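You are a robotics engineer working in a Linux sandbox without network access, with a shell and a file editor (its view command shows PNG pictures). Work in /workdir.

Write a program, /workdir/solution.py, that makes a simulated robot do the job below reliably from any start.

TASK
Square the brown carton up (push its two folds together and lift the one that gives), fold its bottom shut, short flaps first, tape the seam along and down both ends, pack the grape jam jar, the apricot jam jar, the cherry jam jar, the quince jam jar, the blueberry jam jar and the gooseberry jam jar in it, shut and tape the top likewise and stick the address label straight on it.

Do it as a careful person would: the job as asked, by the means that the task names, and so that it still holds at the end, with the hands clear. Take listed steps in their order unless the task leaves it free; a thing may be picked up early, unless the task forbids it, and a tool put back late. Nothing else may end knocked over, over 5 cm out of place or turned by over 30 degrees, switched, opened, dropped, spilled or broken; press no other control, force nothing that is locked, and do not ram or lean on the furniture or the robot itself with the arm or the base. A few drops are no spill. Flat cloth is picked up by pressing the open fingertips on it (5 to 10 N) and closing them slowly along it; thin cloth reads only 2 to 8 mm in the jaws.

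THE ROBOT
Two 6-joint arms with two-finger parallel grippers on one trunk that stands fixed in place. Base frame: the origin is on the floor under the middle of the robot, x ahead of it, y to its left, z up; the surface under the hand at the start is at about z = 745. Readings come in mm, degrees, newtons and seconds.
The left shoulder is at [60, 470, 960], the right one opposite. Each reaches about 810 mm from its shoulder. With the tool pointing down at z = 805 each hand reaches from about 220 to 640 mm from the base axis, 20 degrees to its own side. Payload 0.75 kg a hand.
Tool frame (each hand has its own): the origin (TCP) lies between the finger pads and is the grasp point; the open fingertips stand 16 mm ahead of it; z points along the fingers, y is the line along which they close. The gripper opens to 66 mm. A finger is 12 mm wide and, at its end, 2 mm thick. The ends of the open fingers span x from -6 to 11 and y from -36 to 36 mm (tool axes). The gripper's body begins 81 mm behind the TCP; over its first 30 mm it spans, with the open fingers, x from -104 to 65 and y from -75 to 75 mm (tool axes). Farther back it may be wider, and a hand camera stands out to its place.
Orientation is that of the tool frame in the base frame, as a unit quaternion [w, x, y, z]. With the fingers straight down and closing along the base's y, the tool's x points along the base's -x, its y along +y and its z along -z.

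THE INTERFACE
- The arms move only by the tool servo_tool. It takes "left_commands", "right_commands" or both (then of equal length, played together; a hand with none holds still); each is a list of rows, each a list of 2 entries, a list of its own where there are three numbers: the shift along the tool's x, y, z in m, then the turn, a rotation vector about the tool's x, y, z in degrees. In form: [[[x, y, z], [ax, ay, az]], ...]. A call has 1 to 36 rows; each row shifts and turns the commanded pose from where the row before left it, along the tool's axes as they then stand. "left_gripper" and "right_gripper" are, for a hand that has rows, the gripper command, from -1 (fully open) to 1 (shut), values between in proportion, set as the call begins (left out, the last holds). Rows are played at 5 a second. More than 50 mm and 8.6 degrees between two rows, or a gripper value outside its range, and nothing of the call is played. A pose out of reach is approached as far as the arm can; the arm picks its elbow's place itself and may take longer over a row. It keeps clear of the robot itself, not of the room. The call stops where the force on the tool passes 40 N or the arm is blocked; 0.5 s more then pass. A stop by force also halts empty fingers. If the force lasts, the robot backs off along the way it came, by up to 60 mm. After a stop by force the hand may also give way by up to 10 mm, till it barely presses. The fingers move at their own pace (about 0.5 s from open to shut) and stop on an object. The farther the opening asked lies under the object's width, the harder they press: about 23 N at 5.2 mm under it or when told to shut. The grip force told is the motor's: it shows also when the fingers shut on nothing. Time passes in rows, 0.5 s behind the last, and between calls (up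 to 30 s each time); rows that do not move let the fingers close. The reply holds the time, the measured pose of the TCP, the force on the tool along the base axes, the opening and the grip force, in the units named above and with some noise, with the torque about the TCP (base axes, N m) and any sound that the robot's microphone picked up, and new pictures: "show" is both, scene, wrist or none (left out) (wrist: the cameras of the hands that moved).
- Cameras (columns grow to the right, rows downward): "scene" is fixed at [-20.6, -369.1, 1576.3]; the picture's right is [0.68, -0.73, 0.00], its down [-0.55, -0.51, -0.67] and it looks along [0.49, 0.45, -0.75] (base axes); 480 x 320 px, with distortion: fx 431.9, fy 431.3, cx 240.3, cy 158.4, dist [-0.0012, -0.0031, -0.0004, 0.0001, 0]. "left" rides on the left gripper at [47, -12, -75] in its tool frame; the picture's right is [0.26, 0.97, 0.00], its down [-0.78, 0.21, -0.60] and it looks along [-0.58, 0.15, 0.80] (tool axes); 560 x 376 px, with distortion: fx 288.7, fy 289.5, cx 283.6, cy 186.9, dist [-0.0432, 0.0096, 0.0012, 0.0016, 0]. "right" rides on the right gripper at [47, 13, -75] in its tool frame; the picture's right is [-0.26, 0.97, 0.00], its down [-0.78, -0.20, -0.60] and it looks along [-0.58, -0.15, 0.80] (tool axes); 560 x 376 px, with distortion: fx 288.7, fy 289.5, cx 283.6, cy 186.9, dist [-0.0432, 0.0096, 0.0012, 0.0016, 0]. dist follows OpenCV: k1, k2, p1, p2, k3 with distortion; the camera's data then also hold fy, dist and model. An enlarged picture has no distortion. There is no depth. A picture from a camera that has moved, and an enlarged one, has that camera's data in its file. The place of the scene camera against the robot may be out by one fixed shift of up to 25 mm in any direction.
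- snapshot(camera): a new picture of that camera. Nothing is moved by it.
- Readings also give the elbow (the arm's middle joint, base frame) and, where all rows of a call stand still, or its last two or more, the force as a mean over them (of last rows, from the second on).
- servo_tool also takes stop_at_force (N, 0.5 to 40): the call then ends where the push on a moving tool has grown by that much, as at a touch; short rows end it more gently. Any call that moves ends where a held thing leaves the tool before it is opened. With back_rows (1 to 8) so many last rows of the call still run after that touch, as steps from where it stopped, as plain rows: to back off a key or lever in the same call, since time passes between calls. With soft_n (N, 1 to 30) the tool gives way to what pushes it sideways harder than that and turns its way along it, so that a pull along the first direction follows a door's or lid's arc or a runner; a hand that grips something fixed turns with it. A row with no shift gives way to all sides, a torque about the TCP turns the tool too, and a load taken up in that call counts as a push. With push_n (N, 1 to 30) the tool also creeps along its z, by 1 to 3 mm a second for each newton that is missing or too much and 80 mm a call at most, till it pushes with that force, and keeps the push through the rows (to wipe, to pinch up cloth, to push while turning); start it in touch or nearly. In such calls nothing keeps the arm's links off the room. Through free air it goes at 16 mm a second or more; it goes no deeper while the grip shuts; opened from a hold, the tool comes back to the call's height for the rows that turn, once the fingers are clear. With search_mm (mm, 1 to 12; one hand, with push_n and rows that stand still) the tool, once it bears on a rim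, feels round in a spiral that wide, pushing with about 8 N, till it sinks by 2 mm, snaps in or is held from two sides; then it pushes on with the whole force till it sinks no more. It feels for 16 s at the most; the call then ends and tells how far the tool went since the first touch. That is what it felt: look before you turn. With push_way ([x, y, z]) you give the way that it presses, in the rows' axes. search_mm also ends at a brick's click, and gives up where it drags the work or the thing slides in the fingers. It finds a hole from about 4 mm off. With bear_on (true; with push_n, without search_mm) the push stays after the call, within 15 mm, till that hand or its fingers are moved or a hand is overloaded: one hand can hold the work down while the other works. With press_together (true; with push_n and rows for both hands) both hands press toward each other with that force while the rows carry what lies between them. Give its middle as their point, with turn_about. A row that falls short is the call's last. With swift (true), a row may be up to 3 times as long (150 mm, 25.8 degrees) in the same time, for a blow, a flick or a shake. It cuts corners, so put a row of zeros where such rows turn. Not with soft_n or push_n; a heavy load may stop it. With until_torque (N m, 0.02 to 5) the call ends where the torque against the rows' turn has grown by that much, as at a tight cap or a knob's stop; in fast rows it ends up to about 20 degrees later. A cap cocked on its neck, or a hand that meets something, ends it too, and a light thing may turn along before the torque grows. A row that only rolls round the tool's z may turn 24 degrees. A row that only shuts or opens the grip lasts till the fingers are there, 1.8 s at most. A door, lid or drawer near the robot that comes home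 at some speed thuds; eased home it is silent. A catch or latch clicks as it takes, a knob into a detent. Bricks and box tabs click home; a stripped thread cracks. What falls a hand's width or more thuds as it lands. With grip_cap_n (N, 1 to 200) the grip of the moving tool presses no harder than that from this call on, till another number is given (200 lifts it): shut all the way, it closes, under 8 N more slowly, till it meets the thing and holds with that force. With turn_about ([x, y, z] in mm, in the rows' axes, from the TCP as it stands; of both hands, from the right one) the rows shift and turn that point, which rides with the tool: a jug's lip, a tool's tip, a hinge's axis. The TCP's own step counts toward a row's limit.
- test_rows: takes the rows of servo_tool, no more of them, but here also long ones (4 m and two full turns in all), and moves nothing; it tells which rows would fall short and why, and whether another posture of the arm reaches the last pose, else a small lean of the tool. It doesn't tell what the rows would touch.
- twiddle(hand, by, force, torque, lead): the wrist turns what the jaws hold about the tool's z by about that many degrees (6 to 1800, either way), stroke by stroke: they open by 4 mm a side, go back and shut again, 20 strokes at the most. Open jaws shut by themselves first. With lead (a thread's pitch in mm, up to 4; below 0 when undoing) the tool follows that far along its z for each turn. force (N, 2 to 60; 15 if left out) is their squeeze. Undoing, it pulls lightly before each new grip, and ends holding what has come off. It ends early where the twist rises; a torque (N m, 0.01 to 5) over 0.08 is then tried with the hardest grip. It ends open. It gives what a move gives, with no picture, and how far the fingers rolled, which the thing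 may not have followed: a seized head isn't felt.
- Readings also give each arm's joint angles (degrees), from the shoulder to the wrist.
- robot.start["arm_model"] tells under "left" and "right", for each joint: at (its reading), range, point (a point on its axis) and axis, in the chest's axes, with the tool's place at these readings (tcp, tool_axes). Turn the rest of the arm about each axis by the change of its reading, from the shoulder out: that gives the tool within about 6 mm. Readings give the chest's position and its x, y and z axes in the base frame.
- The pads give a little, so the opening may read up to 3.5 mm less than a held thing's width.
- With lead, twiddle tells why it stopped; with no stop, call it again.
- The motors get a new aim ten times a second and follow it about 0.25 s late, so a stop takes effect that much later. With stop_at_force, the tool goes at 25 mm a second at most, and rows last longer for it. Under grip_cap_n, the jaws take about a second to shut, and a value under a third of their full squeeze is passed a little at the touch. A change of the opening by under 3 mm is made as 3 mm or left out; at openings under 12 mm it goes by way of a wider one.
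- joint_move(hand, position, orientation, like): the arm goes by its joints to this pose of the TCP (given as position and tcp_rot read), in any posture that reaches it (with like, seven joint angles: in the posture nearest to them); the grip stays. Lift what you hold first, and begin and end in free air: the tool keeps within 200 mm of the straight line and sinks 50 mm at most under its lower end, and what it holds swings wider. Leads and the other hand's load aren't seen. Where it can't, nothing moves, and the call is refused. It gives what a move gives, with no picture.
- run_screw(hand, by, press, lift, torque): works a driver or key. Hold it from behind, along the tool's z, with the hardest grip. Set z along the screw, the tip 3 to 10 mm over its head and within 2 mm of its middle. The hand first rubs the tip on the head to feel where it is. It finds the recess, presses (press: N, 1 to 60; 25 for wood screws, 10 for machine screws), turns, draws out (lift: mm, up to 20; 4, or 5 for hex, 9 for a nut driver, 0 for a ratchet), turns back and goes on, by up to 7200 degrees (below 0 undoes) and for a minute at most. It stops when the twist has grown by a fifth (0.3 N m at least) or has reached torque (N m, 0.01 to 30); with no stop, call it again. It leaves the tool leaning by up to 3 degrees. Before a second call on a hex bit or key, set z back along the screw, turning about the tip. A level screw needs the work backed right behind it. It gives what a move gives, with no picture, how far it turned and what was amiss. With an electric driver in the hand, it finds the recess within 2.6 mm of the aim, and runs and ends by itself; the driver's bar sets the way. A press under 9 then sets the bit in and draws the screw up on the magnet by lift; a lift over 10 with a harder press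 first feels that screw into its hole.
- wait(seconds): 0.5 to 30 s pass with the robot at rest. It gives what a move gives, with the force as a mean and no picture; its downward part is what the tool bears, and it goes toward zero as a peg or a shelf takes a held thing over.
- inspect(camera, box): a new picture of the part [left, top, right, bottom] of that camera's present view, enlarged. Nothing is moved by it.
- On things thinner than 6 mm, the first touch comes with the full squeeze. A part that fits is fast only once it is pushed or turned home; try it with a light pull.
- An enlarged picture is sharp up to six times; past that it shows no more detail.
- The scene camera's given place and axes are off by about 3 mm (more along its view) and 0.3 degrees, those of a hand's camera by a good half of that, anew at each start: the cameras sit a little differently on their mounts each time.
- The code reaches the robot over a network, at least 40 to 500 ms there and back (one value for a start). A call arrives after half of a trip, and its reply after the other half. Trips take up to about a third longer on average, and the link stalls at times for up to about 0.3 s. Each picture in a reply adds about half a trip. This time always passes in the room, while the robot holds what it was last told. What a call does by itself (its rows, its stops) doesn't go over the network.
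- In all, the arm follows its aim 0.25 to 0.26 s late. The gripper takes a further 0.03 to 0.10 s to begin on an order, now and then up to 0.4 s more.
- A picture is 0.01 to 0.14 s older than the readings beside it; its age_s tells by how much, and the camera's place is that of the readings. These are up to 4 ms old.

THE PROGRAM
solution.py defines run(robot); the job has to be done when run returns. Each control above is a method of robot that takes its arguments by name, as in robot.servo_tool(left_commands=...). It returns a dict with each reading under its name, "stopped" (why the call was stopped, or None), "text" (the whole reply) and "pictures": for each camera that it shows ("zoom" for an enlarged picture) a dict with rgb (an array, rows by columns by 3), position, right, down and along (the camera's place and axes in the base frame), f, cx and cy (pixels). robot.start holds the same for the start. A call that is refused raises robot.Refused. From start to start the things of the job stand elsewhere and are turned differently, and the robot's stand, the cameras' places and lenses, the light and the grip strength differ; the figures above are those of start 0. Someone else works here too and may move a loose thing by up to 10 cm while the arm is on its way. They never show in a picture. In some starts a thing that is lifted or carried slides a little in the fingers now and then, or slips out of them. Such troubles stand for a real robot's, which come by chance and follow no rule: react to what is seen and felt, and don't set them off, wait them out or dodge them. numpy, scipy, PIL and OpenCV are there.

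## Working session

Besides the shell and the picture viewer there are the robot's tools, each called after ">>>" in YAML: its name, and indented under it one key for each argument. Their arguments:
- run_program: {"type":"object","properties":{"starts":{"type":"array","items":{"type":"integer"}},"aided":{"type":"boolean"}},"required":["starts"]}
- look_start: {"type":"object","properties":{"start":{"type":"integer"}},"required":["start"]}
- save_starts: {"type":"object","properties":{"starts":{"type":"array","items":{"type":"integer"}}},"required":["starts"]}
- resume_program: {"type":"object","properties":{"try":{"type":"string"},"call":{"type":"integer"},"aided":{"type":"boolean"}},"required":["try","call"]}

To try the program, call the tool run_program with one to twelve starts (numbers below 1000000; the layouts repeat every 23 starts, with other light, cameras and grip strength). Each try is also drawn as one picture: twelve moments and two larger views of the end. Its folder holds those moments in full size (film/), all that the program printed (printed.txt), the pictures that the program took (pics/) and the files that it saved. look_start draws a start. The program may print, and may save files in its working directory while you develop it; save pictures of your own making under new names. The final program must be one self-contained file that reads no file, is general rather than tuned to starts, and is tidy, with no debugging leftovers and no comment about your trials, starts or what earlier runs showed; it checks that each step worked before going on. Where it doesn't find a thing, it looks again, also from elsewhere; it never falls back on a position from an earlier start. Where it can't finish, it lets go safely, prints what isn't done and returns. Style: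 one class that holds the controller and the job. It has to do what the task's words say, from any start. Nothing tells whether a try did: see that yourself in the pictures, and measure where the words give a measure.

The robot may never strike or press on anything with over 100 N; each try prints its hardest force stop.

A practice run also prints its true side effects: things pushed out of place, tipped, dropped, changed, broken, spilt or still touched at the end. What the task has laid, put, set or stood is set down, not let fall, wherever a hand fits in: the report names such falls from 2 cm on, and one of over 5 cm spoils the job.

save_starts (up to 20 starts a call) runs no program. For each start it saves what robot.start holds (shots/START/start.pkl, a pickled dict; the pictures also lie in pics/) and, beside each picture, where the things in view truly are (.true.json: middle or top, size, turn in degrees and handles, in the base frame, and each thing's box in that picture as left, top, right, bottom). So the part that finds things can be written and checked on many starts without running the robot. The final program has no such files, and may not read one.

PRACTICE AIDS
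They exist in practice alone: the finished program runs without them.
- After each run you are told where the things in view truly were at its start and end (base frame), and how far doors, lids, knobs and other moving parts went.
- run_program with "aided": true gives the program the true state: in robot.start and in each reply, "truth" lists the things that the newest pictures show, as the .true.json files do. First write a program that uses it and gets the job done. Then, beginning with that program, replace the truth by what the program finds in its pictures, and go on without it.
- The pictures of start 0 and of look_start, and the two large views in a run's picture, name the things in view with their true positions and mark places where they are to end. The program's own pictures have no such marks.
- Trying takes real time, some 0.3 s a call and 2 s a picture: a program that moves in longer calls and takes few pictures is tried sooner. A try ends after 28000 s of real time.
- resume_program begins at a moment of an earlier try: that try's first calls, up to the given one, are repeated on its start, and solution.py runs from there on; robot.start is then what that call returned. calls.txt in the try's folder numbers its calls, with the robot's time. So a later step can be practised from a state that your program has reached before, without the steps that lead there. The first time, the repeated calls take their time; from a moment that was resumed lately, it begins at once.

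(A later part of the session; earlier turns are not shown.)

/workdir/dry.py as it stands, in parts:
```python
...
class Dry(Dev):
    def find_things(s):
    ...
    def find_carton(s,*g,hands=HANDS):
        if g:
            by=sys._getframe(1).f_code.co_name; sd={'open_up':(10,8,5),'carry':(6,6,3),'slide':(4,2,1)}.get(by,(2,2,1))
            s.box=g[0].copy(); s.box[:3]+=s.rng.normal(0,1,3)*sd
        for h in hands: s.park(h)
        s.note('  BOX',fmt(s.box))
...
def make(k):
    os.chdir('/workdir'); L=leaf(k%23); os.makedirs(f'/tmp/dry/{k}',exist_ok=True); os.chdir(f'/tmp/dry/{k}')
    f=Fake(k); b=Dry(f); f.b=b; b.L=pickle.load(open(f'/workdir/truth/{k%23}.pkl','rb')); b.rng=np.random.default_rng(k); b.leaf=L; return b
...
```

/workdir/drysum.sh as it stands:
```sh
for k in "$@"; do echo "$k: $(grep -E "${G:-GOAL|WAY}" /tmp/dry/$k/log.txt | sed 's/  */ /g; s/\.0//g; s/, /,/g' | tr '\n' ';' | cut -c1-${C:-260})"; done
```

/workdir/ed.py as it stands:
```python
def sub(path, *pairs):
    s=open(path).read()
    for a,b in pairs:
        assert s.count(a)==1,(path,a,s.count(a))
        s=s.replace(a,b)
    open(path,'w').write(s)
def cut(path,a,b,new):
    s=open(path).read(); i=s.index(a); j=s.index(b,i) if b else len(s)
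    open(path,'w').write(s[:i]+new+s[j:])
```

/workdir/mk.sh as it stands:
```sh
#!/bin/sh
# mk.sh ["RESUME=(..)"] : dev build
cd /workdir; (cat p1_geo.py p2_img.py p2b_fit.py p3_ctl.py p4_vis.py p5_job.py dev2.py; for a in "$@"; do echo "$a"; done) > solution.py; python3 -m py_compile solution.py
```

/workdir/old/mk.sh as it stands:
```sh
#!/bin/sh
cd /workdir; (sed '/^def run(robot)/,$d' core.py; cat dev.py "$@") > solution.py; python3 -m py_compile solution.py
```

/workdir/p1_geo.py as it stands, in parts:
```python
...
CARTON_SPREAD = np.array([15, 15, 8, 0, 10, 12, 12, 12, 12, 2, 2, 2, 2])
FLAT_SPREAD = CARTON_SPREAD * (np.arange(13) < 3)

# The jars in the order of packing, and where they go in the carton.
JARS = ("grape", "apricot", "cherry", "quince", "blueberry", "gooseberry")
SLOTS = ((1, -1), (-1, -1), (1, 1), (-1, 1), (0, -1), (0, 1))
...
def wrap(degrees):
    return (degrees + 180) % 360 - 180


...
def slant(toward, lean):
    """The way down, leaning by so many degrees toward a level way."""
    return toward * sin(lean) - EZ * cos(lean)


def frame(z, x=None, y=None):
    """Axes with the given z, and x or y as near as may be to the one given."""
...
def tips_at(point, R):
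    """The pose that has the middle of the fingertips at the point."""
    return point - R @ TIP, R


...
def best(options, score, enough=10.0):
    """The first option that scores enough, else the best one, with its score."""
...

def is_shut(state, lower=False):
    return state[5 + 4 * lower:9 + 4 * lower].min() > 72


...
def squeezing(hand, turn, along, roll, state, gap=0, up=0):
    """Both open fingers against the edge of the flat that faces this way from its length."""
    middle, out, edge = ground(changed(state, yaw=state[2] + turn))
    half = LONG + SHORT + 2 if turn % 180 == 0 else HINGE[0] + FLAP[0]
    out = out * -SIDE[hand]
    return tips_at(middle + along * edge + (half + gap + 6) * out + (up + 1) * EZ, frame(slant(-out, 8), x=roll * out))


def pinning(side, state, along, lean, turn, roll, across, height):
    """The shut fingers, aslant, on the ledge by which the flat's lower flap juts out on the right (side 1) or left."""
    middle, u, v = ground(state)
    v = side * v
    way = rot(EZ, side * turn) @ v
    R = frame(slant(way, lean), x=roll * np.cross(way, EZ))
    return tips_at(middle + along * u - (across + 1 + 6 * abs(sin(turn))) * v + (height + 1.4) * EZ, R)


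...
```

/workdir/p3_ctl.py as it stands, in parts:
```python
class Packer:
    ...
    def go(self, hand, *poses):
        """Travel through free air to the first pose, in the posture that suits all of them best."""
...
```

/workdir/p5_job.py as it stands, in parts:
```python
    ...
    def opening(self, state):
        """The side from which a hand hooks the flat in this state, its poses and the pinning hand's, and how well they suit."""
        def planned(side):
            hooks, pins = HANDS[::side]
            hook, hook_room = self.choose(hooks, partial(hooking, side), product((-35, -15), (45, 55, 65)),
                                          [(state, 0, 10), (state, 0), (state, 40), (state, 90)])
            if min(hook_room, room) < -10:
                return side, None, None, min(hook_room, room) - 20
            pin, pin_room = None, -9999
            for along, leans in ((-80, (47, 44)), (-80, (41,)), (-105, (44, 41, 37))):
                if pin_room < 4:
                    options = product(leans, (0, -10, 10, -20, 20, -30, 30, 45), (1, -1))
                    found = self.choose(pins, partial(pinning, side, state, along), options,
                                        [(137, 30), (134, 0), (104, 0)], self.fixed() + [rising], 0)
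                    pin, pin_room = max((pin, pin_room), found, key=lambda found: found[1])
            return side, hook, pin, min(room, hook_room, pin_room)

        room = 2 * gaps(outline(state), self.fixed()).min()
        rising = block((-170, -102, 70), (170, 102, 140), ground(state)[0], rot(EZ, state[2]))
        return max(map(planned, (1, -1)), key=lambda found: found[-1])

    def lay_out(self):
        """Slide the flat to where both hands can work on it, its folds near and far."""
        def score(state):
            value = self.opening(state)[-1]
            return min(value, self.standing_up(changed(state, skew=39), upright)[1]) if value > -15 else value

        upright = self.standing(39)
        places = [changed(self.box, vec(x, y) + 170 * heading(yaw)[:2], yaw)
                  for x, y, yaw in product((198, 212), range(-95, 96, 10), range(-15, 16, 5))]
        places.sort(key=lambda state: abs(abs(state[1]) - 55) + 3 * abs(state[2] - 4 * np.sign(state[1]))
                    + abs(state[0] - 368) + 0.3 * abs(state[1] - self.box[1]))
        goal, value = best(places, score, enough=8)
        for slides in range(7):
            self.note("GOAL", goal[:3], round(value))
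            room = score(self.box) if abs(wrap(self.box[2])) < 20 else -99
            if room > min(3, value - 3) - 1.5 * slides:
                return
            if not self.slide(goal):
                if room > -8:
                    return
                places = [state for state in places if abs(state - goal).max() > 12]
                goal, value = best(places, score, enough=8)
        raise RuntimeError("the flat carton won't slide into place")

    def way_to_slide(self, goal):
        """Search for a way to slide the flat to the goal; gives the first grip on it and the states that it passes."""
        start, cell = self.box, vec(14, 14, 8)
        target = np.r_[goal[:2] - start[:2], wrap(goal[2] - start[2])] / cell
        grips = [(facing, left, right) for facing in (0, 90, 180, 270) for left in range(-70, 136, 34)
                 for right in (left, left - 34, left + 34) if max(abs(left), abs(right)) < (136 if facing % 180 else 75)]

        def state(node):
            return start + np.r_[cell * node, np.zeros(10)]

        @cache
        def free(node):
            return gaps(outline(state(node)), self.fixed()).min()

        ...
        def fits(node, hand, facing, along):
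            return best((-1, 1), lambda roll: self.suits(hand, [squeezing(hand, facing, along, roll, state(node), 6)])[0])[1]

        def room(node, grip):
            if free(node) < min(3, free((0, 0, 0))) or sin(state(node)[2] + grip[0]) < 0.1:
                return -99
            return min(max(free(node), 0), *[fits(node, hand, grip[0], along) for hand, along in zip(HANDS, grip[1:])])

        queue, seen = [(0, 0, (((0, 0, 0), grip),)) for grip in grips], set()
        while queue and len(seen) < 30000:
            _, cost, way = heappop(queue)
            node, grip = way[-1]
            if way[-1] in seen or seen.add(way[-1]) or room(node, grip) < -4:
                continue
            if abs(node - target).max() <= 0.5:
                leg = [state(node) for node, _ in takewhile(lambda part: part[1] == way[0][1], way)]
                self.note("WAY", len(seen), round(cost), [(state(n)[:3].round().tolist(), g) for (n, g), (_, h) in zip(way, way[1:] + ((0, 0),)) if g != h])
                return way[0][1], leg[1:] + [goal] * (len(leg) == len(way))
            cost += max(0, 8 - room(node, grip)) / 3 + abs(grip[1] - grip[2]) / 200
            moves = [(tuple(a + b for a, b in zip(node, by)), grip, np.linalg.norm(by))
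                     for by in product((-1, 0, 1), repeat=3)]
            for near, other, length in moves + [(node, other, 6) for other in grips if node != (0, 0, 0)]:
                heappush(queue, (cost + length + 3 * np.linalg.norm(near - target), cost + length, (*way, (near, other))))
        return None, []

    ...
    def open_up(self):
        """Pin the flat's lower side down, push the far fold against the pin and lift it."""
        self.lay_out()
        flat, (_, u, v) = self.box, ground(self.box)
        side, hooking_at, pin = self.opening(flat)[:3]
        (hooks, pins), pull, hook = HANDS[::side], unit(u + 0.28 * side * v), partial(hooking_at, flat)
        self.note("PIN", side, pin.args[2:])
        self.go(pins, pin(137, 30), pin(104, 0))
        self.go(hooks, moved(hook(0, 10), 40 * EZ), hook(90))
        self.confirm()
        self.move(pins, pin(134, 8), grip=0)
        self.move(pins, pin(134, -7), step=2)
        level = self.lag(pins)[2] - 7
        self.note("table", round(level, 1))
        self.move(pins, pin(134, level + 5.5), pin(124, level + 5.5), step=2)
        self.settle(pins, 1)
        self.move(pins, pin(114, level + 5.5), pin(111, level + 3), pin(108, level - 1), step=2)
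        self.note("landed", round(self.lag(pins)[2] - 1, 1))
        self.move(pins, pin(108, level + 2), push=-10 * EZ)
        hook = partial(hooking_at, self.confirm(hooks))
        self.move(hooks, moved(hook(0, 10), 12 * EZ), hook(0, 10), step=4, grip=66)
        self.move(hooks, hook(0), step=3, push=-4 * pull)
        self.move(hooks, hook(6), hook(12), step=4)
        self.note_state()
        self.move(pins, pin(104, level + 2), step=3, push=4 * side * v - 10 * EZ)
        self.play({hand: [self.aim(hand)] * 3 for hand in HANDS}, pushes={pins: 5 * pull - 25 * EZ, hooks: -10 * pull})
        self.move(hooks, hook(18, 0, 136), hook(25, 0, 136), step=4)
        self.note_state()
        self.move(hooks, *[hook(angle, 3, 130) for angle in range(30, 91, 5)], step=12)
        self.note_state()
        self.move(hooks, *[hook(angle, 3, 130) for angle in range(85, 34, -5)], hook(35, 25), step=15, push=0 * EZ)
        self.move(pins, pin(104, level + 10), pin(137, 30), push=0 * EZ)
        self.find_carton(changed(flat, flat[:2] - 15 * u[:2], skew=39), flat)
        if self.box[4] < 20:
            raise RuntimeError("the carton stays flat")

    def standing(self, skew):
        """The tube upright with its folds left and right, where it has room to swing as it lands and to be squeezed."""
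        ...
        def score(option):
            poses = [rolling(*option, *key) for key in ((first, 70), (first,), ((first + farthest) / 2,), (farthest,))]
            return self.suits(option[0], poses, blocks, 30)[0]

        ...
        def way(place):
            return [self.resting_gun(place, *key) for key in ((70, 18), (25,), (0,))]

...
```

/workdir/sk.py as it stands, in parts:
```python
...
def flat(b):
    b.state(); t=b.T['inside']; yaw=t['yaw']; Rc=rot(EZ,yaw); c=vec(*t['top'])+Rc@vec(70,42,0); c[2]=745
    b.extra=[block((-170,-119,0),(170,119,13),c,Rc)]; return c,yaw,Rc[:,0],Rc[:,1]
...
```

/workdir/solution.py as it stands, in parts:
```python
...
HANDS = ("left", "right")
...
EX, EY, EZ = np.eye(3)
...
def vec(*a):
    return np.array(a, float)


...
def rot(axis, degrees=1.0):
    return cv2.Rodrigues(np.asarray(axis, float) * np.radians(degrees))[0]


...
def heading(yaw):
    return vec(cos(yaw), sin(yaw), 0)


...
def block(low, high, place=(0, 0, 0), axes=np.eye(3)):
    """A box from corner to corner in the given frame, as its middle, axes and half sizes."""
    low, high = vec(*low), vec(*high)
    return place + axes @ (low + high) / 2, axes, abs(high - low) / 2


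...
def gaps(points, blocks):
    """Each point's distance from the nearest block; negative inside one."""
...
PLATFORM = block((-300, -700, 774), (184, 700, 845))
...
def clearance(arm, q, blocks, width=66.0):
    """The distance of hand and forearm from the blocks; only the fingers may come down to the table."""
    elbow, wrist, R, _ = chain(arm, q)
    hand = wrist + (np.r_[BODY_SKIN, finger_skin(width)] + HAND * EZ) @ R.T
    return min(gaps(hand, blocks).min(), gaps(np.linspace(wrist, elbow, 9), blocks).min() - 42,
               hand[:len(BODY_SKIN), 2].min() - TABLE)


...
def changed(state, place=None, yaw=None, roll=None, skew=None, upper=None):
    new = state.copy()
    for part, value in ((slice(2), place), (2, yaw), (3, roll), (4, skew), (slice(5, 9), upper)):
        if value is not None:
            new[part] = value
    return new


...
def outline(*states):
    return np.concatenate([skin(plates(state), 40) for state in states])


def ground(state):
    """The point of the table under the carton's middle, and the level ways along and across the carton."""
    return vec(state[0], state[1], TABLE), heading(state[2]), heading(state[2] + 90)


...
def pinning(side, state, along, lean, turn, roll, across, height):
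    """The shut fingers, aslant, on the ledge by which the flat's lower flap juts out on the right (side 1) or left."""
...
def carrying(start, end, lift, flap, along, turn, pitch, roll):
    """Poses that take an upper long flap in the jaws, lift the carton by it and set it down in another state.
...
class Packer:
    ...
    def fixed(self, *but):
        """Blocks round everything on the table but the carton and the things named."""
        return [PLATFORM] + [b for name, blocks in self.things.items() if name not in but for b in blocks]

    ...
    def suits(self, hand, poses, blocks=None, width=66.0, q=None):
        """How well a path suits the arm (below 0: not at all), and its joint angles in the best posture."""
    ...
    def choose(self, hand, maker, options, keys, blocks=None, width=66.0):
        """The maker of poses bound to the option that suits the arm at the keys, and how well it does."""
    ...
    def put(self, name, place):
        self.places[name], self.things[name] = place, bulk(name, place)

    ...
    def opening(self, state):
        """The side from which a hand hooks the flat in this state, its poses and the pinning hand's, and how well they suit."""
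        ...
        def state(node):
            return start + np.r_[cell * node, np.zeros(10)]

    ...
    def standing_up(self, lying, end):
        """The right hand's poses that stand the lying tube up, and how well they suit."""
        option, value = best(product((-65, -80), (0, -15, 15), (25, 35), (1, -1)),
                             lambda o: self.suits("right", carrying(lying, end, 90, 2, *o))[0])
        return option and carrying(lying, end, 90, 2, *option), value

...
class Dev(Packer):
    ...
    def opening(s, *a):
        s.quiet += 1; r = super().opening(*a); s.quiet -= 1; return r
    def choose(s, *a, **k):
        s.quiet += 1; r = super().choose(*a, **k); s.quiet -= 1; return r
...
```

```bash
cd /workdir; for r in 120 143; do echo "# $r"; grep -E "GOAL|PIN|open_up|BOX|TROUBLE|^table|^landed|state|onf |CONF" runs/125_start$r/log.txt | sed 's/\[0 0 0 0|0 0 0 0\]//; s/-0 /0 /g' | cut -c1-140 | sed -n 1,$([ $r = 120 ] && echo 75 || echo 14)p; done
```

```text
# 120
  BOX 363 -90 y-3.2 r90 k3.4  0.79/222 err -4 -2 0 0 1 0 0 0 0
GOAL [367.4 -10.2   5. ] 2
PIN -1 (-80, 47, 45, -1)
.46 s open_up:1507 |l [299 67 792] e[1.4 0.8 5.1] F[-6 6 4] w66
.47 s open_up:1508 |r [517 -67 815] e[1.1 -2.1 6.3] F[-10 -5 4] w66
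.conf 367 -91 y-3.6 r90 k3.4  0.79/59
.51 p open_up:1510 |l [298 63 767] e[0.1 -0.7 1.4] F[0 0 0] w0
.52 p open_up:1511 |l [298 62 760] e[0.7 -1 9.8] F[-7 6 14] w0
table 2.8
.53 p open_up:1514 |l [296 54 767] e[-1.7 1.1 1.8] F[-5 3 0] w0
.58 p open_up:1516 |l [297 36 767] e[1 -1.6 7.7] F[-4 5 6] w0
landed 6.7
.59 p open_up:1518 |l [297 36 767] e[1 -1.5 4.6] F[0 -2 7] w0
.conf 369 -94 y-2.6 r90 k3.4  0.84/35
.62 p open_up:1520 |r [523 -66 773] e[0.7 1 5.1] F[-5 -2 2] w66
.63 p open_up:1521 |r [512 -66 770] e[0.3 1 1.2] F[3 0 -1] w66
.64 p open_up:1522 |r [495 -55 795] e[-14 11.4 -2.5] F[2 2 -2] w66
.state 364 -92 y-4.4 r90 k2.1 [0 0 0 0|0 0 0 0] z6 p-0
.66 p open_up:1524 |l [296 33 766] e[-0.2 -0.6 4.3] F[-5 9 11] w0
.67 p open_up:1525 |l [296 33 766] e[0 -0.6 3.9] F[-7 4 19] w0 |r [482 -42 796] e[-28.4 24.5 -1.4] F[5 4 -2] w66
.68 p open_up:1526 |r [466 -42 823] e[-30 23.8 -2.9] F[2 1 -2] w66
.state 364 -93 y-4.4 r90 k2.1 [0 0 0 0|0 0 0 1] z6 p-0
.70 p open_up:1528 |r [346 -47 896] e[-30 13.7 -2.8] F[-4 -3 -2] w66
.state 364 -93 y-4.4 r90 k2.1 [0 0 0 0|0 0 0 1] z6 p-0
.72 p open_up:1530 |r [513 -69 850] e[1.5 -2.6 0.9] F[-2 -1 0] w66
.73 p open_up:1531 |l [297 66 786] e[-1 -0.3 -1.5] F[6 -5 -3] w0
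  BOX 352 -42 y-26.1 r90 k1.1  0.65/465 err 1 -2 -1 0 -2 -1 0 0 1
TROUBLE wrapped:2479/set_up:1666/open_up:1534 the carton stays flat call 85
  state 351 -39 y-25.2 r90 k3.4 [1 0 0 -1|0 0 0 -1] z9 p-3
  BOX 352 -42 y-26.3 r90 k1.4  0.68/198 err 0 -3 -1 0 -2 -1 0 0 1
GOAL [367.4 -10.2   5. ] 2
.conf 349 -38 y-26.2 r90 k1.5  0.74/88
  BOX 364 -11 y6.0 r90 k1.7  0.72/244 err -4 -3 0 0 -1 -1 0 0 1
GOAL [367.4 -10.2   5. ] 2
PIN 1 (-105, 41, 10, 1)
.112 s open_up:1507 |r [278 -170 793] e[4.2 1.6 5 ] F[3 1 3] w66
.113 s open_up:1508 |l [517 -7 815] e[0.8 2 6.4] F[-13 10 3] w66
.conf 369 -12 y4.7 r90 k1.7  0.75/85
.117 p open_up:1510 |r [274 -170 767] e[0.2 -1 0.4] F[-2 -2 0] w0
.118 p open_up:1511 |r [274 -169 758] e[0.3 -0.4 6.7] F[-4 -11 16] w0
table -0.3
.119 p open_up:1514 |r [272 -159 763] e[-0.2 -0.4 -0.2] F[-2 -2 -1] w0
.120 p open_up:1516 |r [274 -145 761] e[3.7 -2.2 4.4] F[-2 -8 11] w0
landed 3.4
.121 p open_up:1518 |r [274 -145 761] e[3.7 -2.2 1.3] F[-2 -4 8] w0
.conf 369 -10 y5.9 r90 k1.7  0.64/55
.124 p open_up:1520 |l [521 -8 770] e[-0.9 0.2 1.5] F[-6 5 2] w66
.125 p open_up:1521 |l [511 -11 771] e[-0.3 -2.3 2.7] F[7 -3 -2] w66
.126 p open_up:1522 |l [507 -10 797] e[-1 -1.4 -0.6] F[5 0 -3] w66
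.state 365 -3 y7.1 r90 k14.4 [0 0 0 0|0 0 0 0] z21 p-0
.128 p open_up:1524 |r [274 -142 762] e[4 -3.4 1.5] F[-2 -10 10] w0
.129 p open_up:1525 |l [507 -10 797] e[-1 -1.3 -0.7] F[13 -1 -2] w66 |r [274 -142 761] e[4.2 -3.5 1.2] F[-2 -6 21] w0
.130 p open_up:1526 |l [495 -13 831] e[0.2 -2.3 4.9] F[9 2 1] w66
.state 358 -5 y7.1 r91 k29.1 [1 0 0 0|0 0 0 0] z38 p0
.132 p open_up:1528 |l [425 5 889] e[51.1 28.6 -9.2] F[-8 7 0] w66 STOP stopped in row 14 (left hand): the arm was blocked; the commanded po
TROUBLE open_up:1528/move:1007/play:1003/check:972 stopped in row 14 (left hand): the arm was blocked; the commanded pose is now the measure
  state 313 3 y14.4 r91 k57.3 [0 0 0 2|0 0 0 0] z69 p2
  BOX 343 13 y12.9 r90 k20.9 [2 3 1 -2|1 1 1 -1] 0.66/618 err 0 -3 0 0 1 3 0 1 -1
TROUBLE wrapped:2479/set_up:1671/carry:1559 the right hand can't reach the flap call 149
  state 342 16 y13.3 r90 k20.6 [2 3 1 -0|1 0 1 0] z28 p-0
  BOX 341 13 y12.7 r90 k20.5 [3 4 0 -2|1 1 1 -1] 0.68/305 err -2 -3 -1 0 0 0 0 0 -1
TROUBLE wrapped:2479/set_up:1671/carry:1559 the right hand can't reach the flap call 159
  state 342 16 y13.3 r90 k20.6 [3 4 0 -0|1 0 1 0] z28 p-0
  BOX 340 12 y12.4 r90 k20.5 [6 5 0 -1|1 1 1 -1] 0.70/286 err -2 -3 -1 0 0 0 0 0 -0
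TROUBLE wrapped:2479/set_up:1671/carry:1559 the right hand can't reach the flap call 169
  state 342 16 y13.3 r90 k20.6 [6 5 0 -0|1 0 1 0] z28 p-0
  BOX 340 12 y12.4 r90 k20.3 [7 6 -1 -2|1 1 2 -1] 0.67/315 err -2 -4 -1 0 0 0 0 0 -1
TROUBLE wrapped:2479/set_up:1671/carry:1559 the right hand can't reach the flap call 179
  state 342 16 y13.3 r90 k20.6 [7 6 -1 -0|1 0 1 0] z28 p-0
  BOX 340 12 y12.4 r90 k20.6 [7 4 -1 -1|1 1 2 -0] 0.69/287 err -2 -4 -1 0 0 0 0 0 -0
TROUBLE wrapped:2479/set_up:1671/carry:1559 the right hand can't reach the flap call 189
  state 342 16 y13.3 r90 k20.6 [7 4 -1 -0|1 0 1 0] z28 p-0
# 143
  BOX 363 -91 y-2.9 r90 k4.6  0.78/232 err -4 -4 1 0 3 0 0 0 0
GOAL [367.4 -10.2   5. ] 2
PIN -1 (-80, 47, 45, -1)
.46 s open_up:1507 |l [299 65 793] e[1.8 0.7 5.5] F[-4 5 2] w66
.47 s open_up:1508 |r [517 -68 814] e[1.1 -3 5.8] F[-10 -7 2] w66
.conf 369 -93 y-4.3 r90 k4.6  0.78/62
.51 p open_up:1510 |l [296 63 767] e[-0.6 1.1 1.2] F[-4 3 2] w0
.52 p open_up:1511 |l [298 61 761] e[1.4 -1 10.4] F[-8 8 15] w0
table 3.4
.53 p open_up:1514 |l [297 53 767] e[0.7 0.8 1 ] F[2 -3 -2] w0
.58 p open_up:1516 |l [298 36 766] e[2 0 6.3] F[-4 6 5] w0
landed 5.3
.59 p open_up:1518 |l [299 39 761] e[3 2.9 -2 ] F[3 -2 3] w0
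  CONF 372 -101 y-2.7 r90 k4.6  0.81/33 err 1 -6 0 0 3 0 0 0 0
```

```bash
cd /workdir && for d in runs/11[89]_* runs/12[0-5]_*; do n=${d##*start}; L=$(grep -E "^PIN|^table|^landed|stays flat" $d/log.txt 2>/dev/null| sed 's/TROUBLE.*stays flat.*/FLAT/; s/, /,/g; s/table/t/; s/landed/l/' | head -8 | tr '\n' ' '); [ -n "$L" ] && echo "${d:5:3} L$((n%23)) $L"; done | sort -k2,2V
```

```text
118 L0 t -1.0 l 3.5 
120 L1 t -0.0 l 4.1 
122 L1 t -0.6 l 3.6 
120 L2 t -0.4 l 3.2 
122 L2 t -0.5 l 3.8 
119 L4 t -1.4 l 3.4 
125 L5 PIN -1 (-80,47,45,-1) t 2.6 l 6.3 FLAT PIN 1 (-105,41,10,-1) t -0.8 l 3.5 
125 L5 PIN -1 (-80,47,45,-1) t 2.8 l 6.7 FLAT PIN 1 (-105,41,10,1) t -0.3 l 3.4 
125 L5 PIN -1 (-80,47,45,-1) t 3.4 l 5.3 FLAT PIN 1 (-105,41,10,1) t -0.3 l 3.3 
125 L5 PIN -1 (-80,47,45,-1) t 4.1 l 6.1 FLAT PIN 1 (-105,41,-20,-1) PIN 1 (-105,41,10,1) t 0.1 l 3.1 
118 L6 t -1.3 l 3.3 
119 L6 t -1.6 l 3.1 
120 L6 t -1.2 l 3.1 
119 L7 t -1.2 l 3.3 
120 L8 t 1.4 l 3.5 t 1.5 l 3.6 
122 L8 t 1.8 l 3.7 
119 L10 t -1.2 l 3.2 FLAT t -1.3 l 3.9 t -1.2 l 3.5 
120 L10 t -1.1 l 3.2 
120 L11 t -1.0 l 3.2 
122 L11 t -0.4 l 3.4 
120 L12 t -0.9 l 3.3 
119 L13 t -0.4 l 3.6 
120 L13 t -1.0 l 3.2 
122 L13 t -0.7 l 4.0 
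120 L14 t -1.4 l 3.6 
120 L15 t -0.8 l 3.4 
122 L15 t -0.4 l 3.4 
125 L15 PIN -1 (-80,44,-20,1) t -1.1 l 3.4 
120 L16 t -0.0 l 3.5 
122 L17 t -1.4 l 3.7 
122 L18 t -0.8 l 3.2 
119 L19 t -0.0 l 3.8 
122 L20 t -1.0 l 3.2 
118 L21 t -1.0 l 3.3 
122 L21 t -0.8 l 3.5 
125 L21 PIN -1 (-80,41,0,1) t -0.7 l 3.2 
122 L22 t -1.3 l 3.0 
```

```bash
cd /workdir && cat > t54.py <<'E'
from solution import *
import dry,pickle
s=dry.make(5); s.find_things(); s.put('label',vec(411,-288,-32)); s.put('board',vec(343,227,19))
def detail(state,side,far=134):
    hooks,pins=HANDS[::side]
    rising = block((-170, -112, 70), (170, 112, 140), ground(state)[0], rot(EZ, state[2])); out=[]
    for along,near,turn,roll in product((-70,-80,-95),(47,44),(0,-10,10,20),(1,-1)):
        res=[]
        for steep in (47,41,35):
            P=[pinning(side,state,along,l,turn,roll,*k) for l,k in [(steep,(far+3,30)),(steep,(far,0)),(near,(114,0)),(near,(104,0))]]
            c,A=s.suits(pins,P,[],0)
            if c<-10: continue
            parts={n:round(min(clearance(s.arm[pins],q,b,0) for q in (A[-1:] if n=='rise' else A))-3) for n,b in {'label':s.things['label'],'plat':[PLATFORM],'rise':[rising]}.items()}
            res.append((min(parts['label'],parts['plat']+4,parts['rise']+3),(along,steep,near,turn,roll),list(parts.values())))
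        if res: out.append(max(res))
    out.sort(key=lambda x:-x[0]); return out[:4]
for x,y,yaw in ((198,-25,5),(198,-35,5),(198,-35,10),(198,-45,10),(212,-25,5),(212,-35,10),(198,-15,0),(198,-25,0)):
    st=changed(s.box,vec(x,y)+170*heading(yaw)[:2],yaw); room=gaps(outline(st),s.fixed()).min()
    h=s.choose('left',partial(hooking,1),product((-35,-15),(45,55,65)),[(st,0,10),(st,0),(st,40),(st,90)])[1]
    print(x,y,yaw,'room',round(room),'hook',round(h),str(detail(st,1,130)).replace(' ',''))
E
python3 t54.py
```

```text
198 -25 5 room 6 hook 1 [(7,(-95,35,47,10,1),[7,10,7]),(4,(-80,35,44,0,1),[4,9,3]),(4,(-95,35,44,10,1),[8,9,1]),(3,(-70,35,44,-10,1),[4,3,0])]
198 -35 5 room 15 hook -3 [(2,(-95,35,47,10,1),[2,10,7]),(2,(-95,35,44,10,1),[2,9,1]),(0,(-95,41,47,0,1),[3,-4,10]),(-1,(-70,35,44,-10,1),[-1,3,0])]
198 -35 10 room 6 hook 4 [(4,(-95,35,44,0,1),[4,10,3]),(1,(-95,35,47,0,1),[1,10,10]),(1,(-95,35,44,0,-1),[1,16,3]),(0,(-80,35,44,-10,1),[0,11,0])]
198 -45 10 room 16 hook 8 [(0,(-95,35,47,-10,1),[2,-4,6]),(0,(-95,35,44,-10,1),[5,-4,0]),(-2,(-95,35,44,0,1),[-2,10,3]),(-4,(-95,35,47,0,1),[-4,10,10])]
212 -25 5 room 2 hook -6 [(4,(-95,35,44,0,1),[4,8,3]),(2,(-95,35,47,0,1),[2,8,10]),(1,(-80,35,44,-10,1),[1,6,0]),(-2,(-80,35,47,-10,1),[-2,6,6])]
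212 -35 10 room 7 hook 6 [(-1,(-95,35,44,-10,1),[-1,10,0]),(-4,(-95,35,47,-10,1),[-4,10,6]),(-6,(-95,35,44,0,1),[-6,16,3]),(-8,(-80,41,44,-10,-1),[-8,16,1])]
198 -15 0 room 3 hook -12 [(7,(-70,35,47,0,1),[7,4,10]),(7,(-80,35,47,10,1),[7,7,7]),(7,(-95,35,47,20,1),[10,8,4]),(6,(-70,35,44,0,1),[9,4,3])]
198 -25 0 room 7 hook -17 [(7,(-95,35,47,20,1),[7,8,4]),(4,(-70,35,44,0,1),[4,4,3]),(4,(-80,35,44,10,1),[4,7,1]),(2,(-70,35,47,0,1),[2,4,10])]
```

```bash
cd /workdir && python3 - <<'E'
from ed import *
cut('p5_job.py',"            pin, pin_room = None, -9999\n","            return side, hook, pin, min(","""            options = product((-80, -95), (47, 41, 36), (0, -10, 10, -20, 20, -30, 30), (1, -1))
            pin, pin_room = self.choose(pins, partial(pinning, side, state), options,
                                        [(134, 30), (131, 0), (104, 0)], self.fixed() + [rising], 0)
""")
sub('p5_job.py',("rising = block((-170, -102, 70), (170, 102, 140)","rising = block((-170, -110, 70), (170, 110, 140)"),
("self.go(pins, pin(137, 30)","self.go(pins, pin(134, 30)"),("pin(134, 8), grip=0","pin(131, 8), grip=0"),("pin(134, -7), step=2","pin(131, -7), step=2"),
("pin(134, level + 5.5), pin(124, level + 5.5)","pin(133, level + 5.5), pin(124, level + 5.5)"),
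("pin(104, level + 10), pin(137, 30)","pin(104, level + 10), pin(134, 30)"),
("""        if self.box[4] < 20:
            raise RuntimeError("the carton stays flat")""","""        if self.box[4] < 25:
            raise RuntimeError("the carton stays flat")"""),
("""        if self.box[4] < 20:
            self.open_up()""","""        if self.box[4] < 25:
            self.open_up()"""))
sub('p1_geo.py',('''    """The shut fingers, aslant, on the ledge by which the flat's lower flap juts out on the right (side 1) or left."""
''','''    """The shut fingers, aslant, on the ledge by which the flat's lower flap juts out on the right (side 1) or left.

    Once they are on it, the hand leans back out of the way of the rising walls.
    """
'''),("    R = frame(slant(way, lean), x=roll * np.cross(way, EZ))\n    return tips_at(middle + along * u","    R = frame(slant(way, np.interp(across, (104, 108), (47, lean))), x=roll * np.cross(way, EZ))\n    return tips_at(middle + along * u"))
E
sed -n 20,36p p5_job.py; ./mk.sh "UNTIL=2"; time python3 dry.py 5 28 51 15 21 8; G="GOAL|PIN" sh drysum.sh 5 28 51 15 21 8
```

```text
    def opening(self, state):
        """The side from which a hand hooks the flat in this state, its poses and the pinning hand's, and how well they suit."""
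        def planned(side):
            hooks, pins = HANDS[::side]
            hook, hook_room = self.choose(hooks, partial(hooking, side), product((-35, -15), (45, 55, 65)),
                                          [(state, 0, 10), (state, 0), (state, 40), (state, 90)])
            if min(hook_room, room) < -10:
                return side, None, None, min(hook_room, room) - 20
            options = product((-80, -95), (47, 41, 36), (0, -10, 10, -20, 20, -30, 30), (1, -1))
            pin, pin_room = self.choose(pins, partial(pinning, side, state), options,
                                        [(134, 30), (131, 0), (104, 0)], self.fixed() + [rising], 0)
            return side, hook, pin, min(room, hook_room, pin_room)

        room = 2 * gaps(outline(state), self.fixed()).min()
        rising = block((-170, -110, 70), (170, 110, 140), ground(state)[0], rot(EZ, state[2]))
        return max(map(planned, (1, -1)), key=lambda found: found[-1])

5 GO3 W GO3 W GO3 ST TU  48s
28 GO1 GO-1 GO-1 GO-5 ST TU TU TU  209s
51 GO3 W GO3 GO0 GO-3 ST-3 TU TU TU  163s
15 GO W GO ST TU  24s
21 GO5 W GO5 W GO5 ST TU TU TU  40s
8 GO W GO ST TU  9s
5: GOAL [365.4 -5.5 10. ] 3;GOAL [365.4 -5.5 10. ] 3;GOAL [365.4 -5.5 10. ] 3;PIN 1 (-95,36,0,1);
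28: GOAL [367.4 -10.2 5. ] 1;GOAL [379.4 4.5 10. ] -1;GOAL [362.2 9. 15. ] -1;GOAL [365.4 -25.5 10. ] -5;PIN -1 (-95,36,20,1);
51: GOAL [365.4 -5.5 10. ] 3;GOAL [365.4 -5.5 10. ] 3;GOAL [379.4 4.5 10. ] 0;GOAL [367.4 -20.2 5. ] -3;PIN 1 (-95,36,-10,1);
15: GOAL [ 367.4 -109.8 -5. ] 9;GOAL [ 367.4 -109.8 -5. ] 9;PIN -1 (-80,36,0,1);
21: GOAL [367.4 -29.8 -5. ] 5;GOAL [367.4 -29.8 -5. ] 5;GOAL [367.4 -29.8 -5. ] 5;PIN -1 (-80,36,-10,1);
8: GOAL [368. 65. 0.] 8;GOAL [368. 65. 0.] 8;PIN 1 (-80,36,10,-1);
real	4m11.861s
user	8m8.869s
sys	0m0.329s
```

```bash
cd /workdir && python3 - <<'E'
from ed import *
sub('p5_job.py',("            return side, hook, pin, min(room, hook_room, pin_room)","            return side, hook, pin, min(room, hook_room + 4, pin_room)"),
("""        upright = self.standing(39)
        places = [changed""","""        def as_goal(state):
            value = score(state)
            if value > -15:
                for hand in HANDS:
                    value = min(value, 6 + best(ALONGS, partial(self.room_to_squeeze, state, hand, 90), 4)[1])
            return value

        upright = self.standing(39)
        places = [changed"""),
("        goal, value = best(places, score, enough=8)\n        for slides","        goal, value = best(places, as_goal, enough=8)\n        for slides"),
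("                goal, value = best(places, score, enough=8)","                goal, value = best(places, as_goal, enough=8)"),
("""    def way_to_slide(self, goal):""","""    def room_to_squeeze(self, state, hand, facing, along):
        return best((-1, 1), lambda roll: self.suits(hand, [squeezing(hand, facing, along, roll, state, 6)])[0])[1]

    def way_to_slide(self, goal):"""),
("        target = np.r_[goal[:2] - start[:2], wrap(goal[2] - start[2])] / cell\n","        target = np.round(np.r_[goal[:2] - start[:2], wrap(goal[2] - start[2])] / cell)\n"),
("for left in range(-70, 136, 34)\n","for left in ALONGS\n"),
("            return start + np.r_[cell * node, np.zeros(10)]","            return goal if all(node == target) else start + np.r_[cell * node, np.zeros(10)]"),
("            return best((-1, 1), lambda roll: self.suits(hand, [squeezing(hand, facing, along, roll, state(node), 6)])[0])[1]\n\n        def room","            return self.room_to_squeeze(state(node), hand, facing, along)\n\n        def room"),
("            if abs(node - target).max() <= 0.5:","            if all(node == target):"),
("                return way[0][1], leg[1:] + [goal] * (len(leg) == len(way))","                return way[0][1], leg[1:] or leg"))
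sub('p1_geo.py',("FLAT_SPREAD = CARTON_SPREAD * (np.arange(13) < 3)\n","FLAT_SPREAD = CARTON_SPREAD * (np.arange(13) < 3)\n# Where along the flat's edges the hands may squeeze it.\nALONGS = range(-70, 136, 34)\n"))
E
sed -n 37,125p p5_job.py | grep -n "goal" | head -30
```

```text
7:        def as_goal(state):
19:        goal, value = best(places, as_goal, enough=8)
21:            self.note("GOAL", goal[:3], round(value))
25:            if not self.slide(goal):
28:                places = [state for state in places if abs(state - goal).max() > 12]
29:                goal, value = best(places, as_goal, enough=8)
35:    def way_to_slide(self, goal):
36:        """Search for a way to slide the flat to the goal; gives the first grip on it and the states that it passes."""
38:        target = np.round(np.r_[goal[:2] - start[:2], wrap(goal[2] - start[2])] / cell)
43:            return goal if all(node == target) else start + np.r_[cell * node, np.zeros(10)]
75:    def slide(self, goal):
76:        """Squeeze the flat between both hands, and slide it as far toward the goal as one grip allows, if any does."""
77:        start, (grip, path) = self.box, self.way_to_slide(goal)
```

```bash
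cd /workdir && ./mk.sh "UNTIL=2"; time python3 dry.py 5 28 51 74 15 21 6 9 19 42; G="GOAL|PIN" sh drysum.sh 5 28 51 74 15 21 6 9 19 42
```

```text
5 GO2 GO-3 GO-3 ST-3 TU  157s
28 GO3 W GO3 W GO3 ST2 TU TU TU  50s
51 GO4 W GO4 W GO4 ST TU TU TU  53s
74 GO5 W GO5 W GO5 ST TU  50s
15 GO W GO ST TU  28s
21 GO W GO W GO ST TU TU TU  15s
6 GO2 GO-2 W GO-2 ST0 TU TU  132s
9 GO W GO W GO ST TU TU TU  9s
19 GO W GO W GO ST TU  12s
42 GO W GO W GO ST TU TU  12s
5: GOAL [367.4 -10.2 5. ] 2;GOAL [381.4 -10.2 5. ] -3;GOAL [362.2 -89. -15. ] -3;PIN -1 (-95,36,20,1);
28: GOAL [367.4 -10.2 5. ] 3;GOAL [367.4 -10.2 5. ] 3;GOAL [367.4 -10.2 5. ] 3;PIN 1 (-95,36,10,1);
51: GOAL [367.4 -10.2 5. ] 4;GOAL [367.4 -10.2 5. ] 4;GOAL [367.4 -10.2 5. ] 4;PIN 1 (-80,36,0,1);
74: GOAL [367.4 -10.2 5. ] 5;GOAL [367.4 -10.2 5. ] 5;GOAL [367.4 -10.2 5. ] 5;PIN 1 (-95,36,10,1);
15: GOAL [ 367.4 -109.8 -5. ] 9;GOAL [ 367.4 -109.8 -5. ] 9;PIN -1 (-80,36,0,1);
21: GOAL [367.4 -29.8 -5. ] 9;GOAL [367.4 -29.8 -5. ] 9;GOAL [367.4 -29.8 -5. ] 9;PIN -1 (-80,36,-10,1);
6: GOAL [365.4 -5.5 10. ] 2;GOAL [362.2 9. 15. ] -2;GOAL [362.2 9. 15. ] -2;PIN 1 (-80,47,10,-1);
9: GOAL [367.4 49.8 5. ] 9;GOAL [367.4 49.8 5. ] 9;GOAL [367.4 49.8 5. ] 9;PIN 1 (-95,41,0,-1);
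19: GOAL [367.4 49.8 5. ] 9;GOAL [367.4 49.8 5. ] 9;GOAL [367.4 49.8 5. ] 9;PIN 1 (-80,47,0,-1);
42: GOAL [367.4 49.8 5. ] 9;GOAL [367.4 49.8 5. ] 9;GOAL [367.4 49.8 5. ] 9;PIN 1 (-80,47,0,-1);
real	5m4.634s
user	8m33.574s
sys	0m0.371s
```

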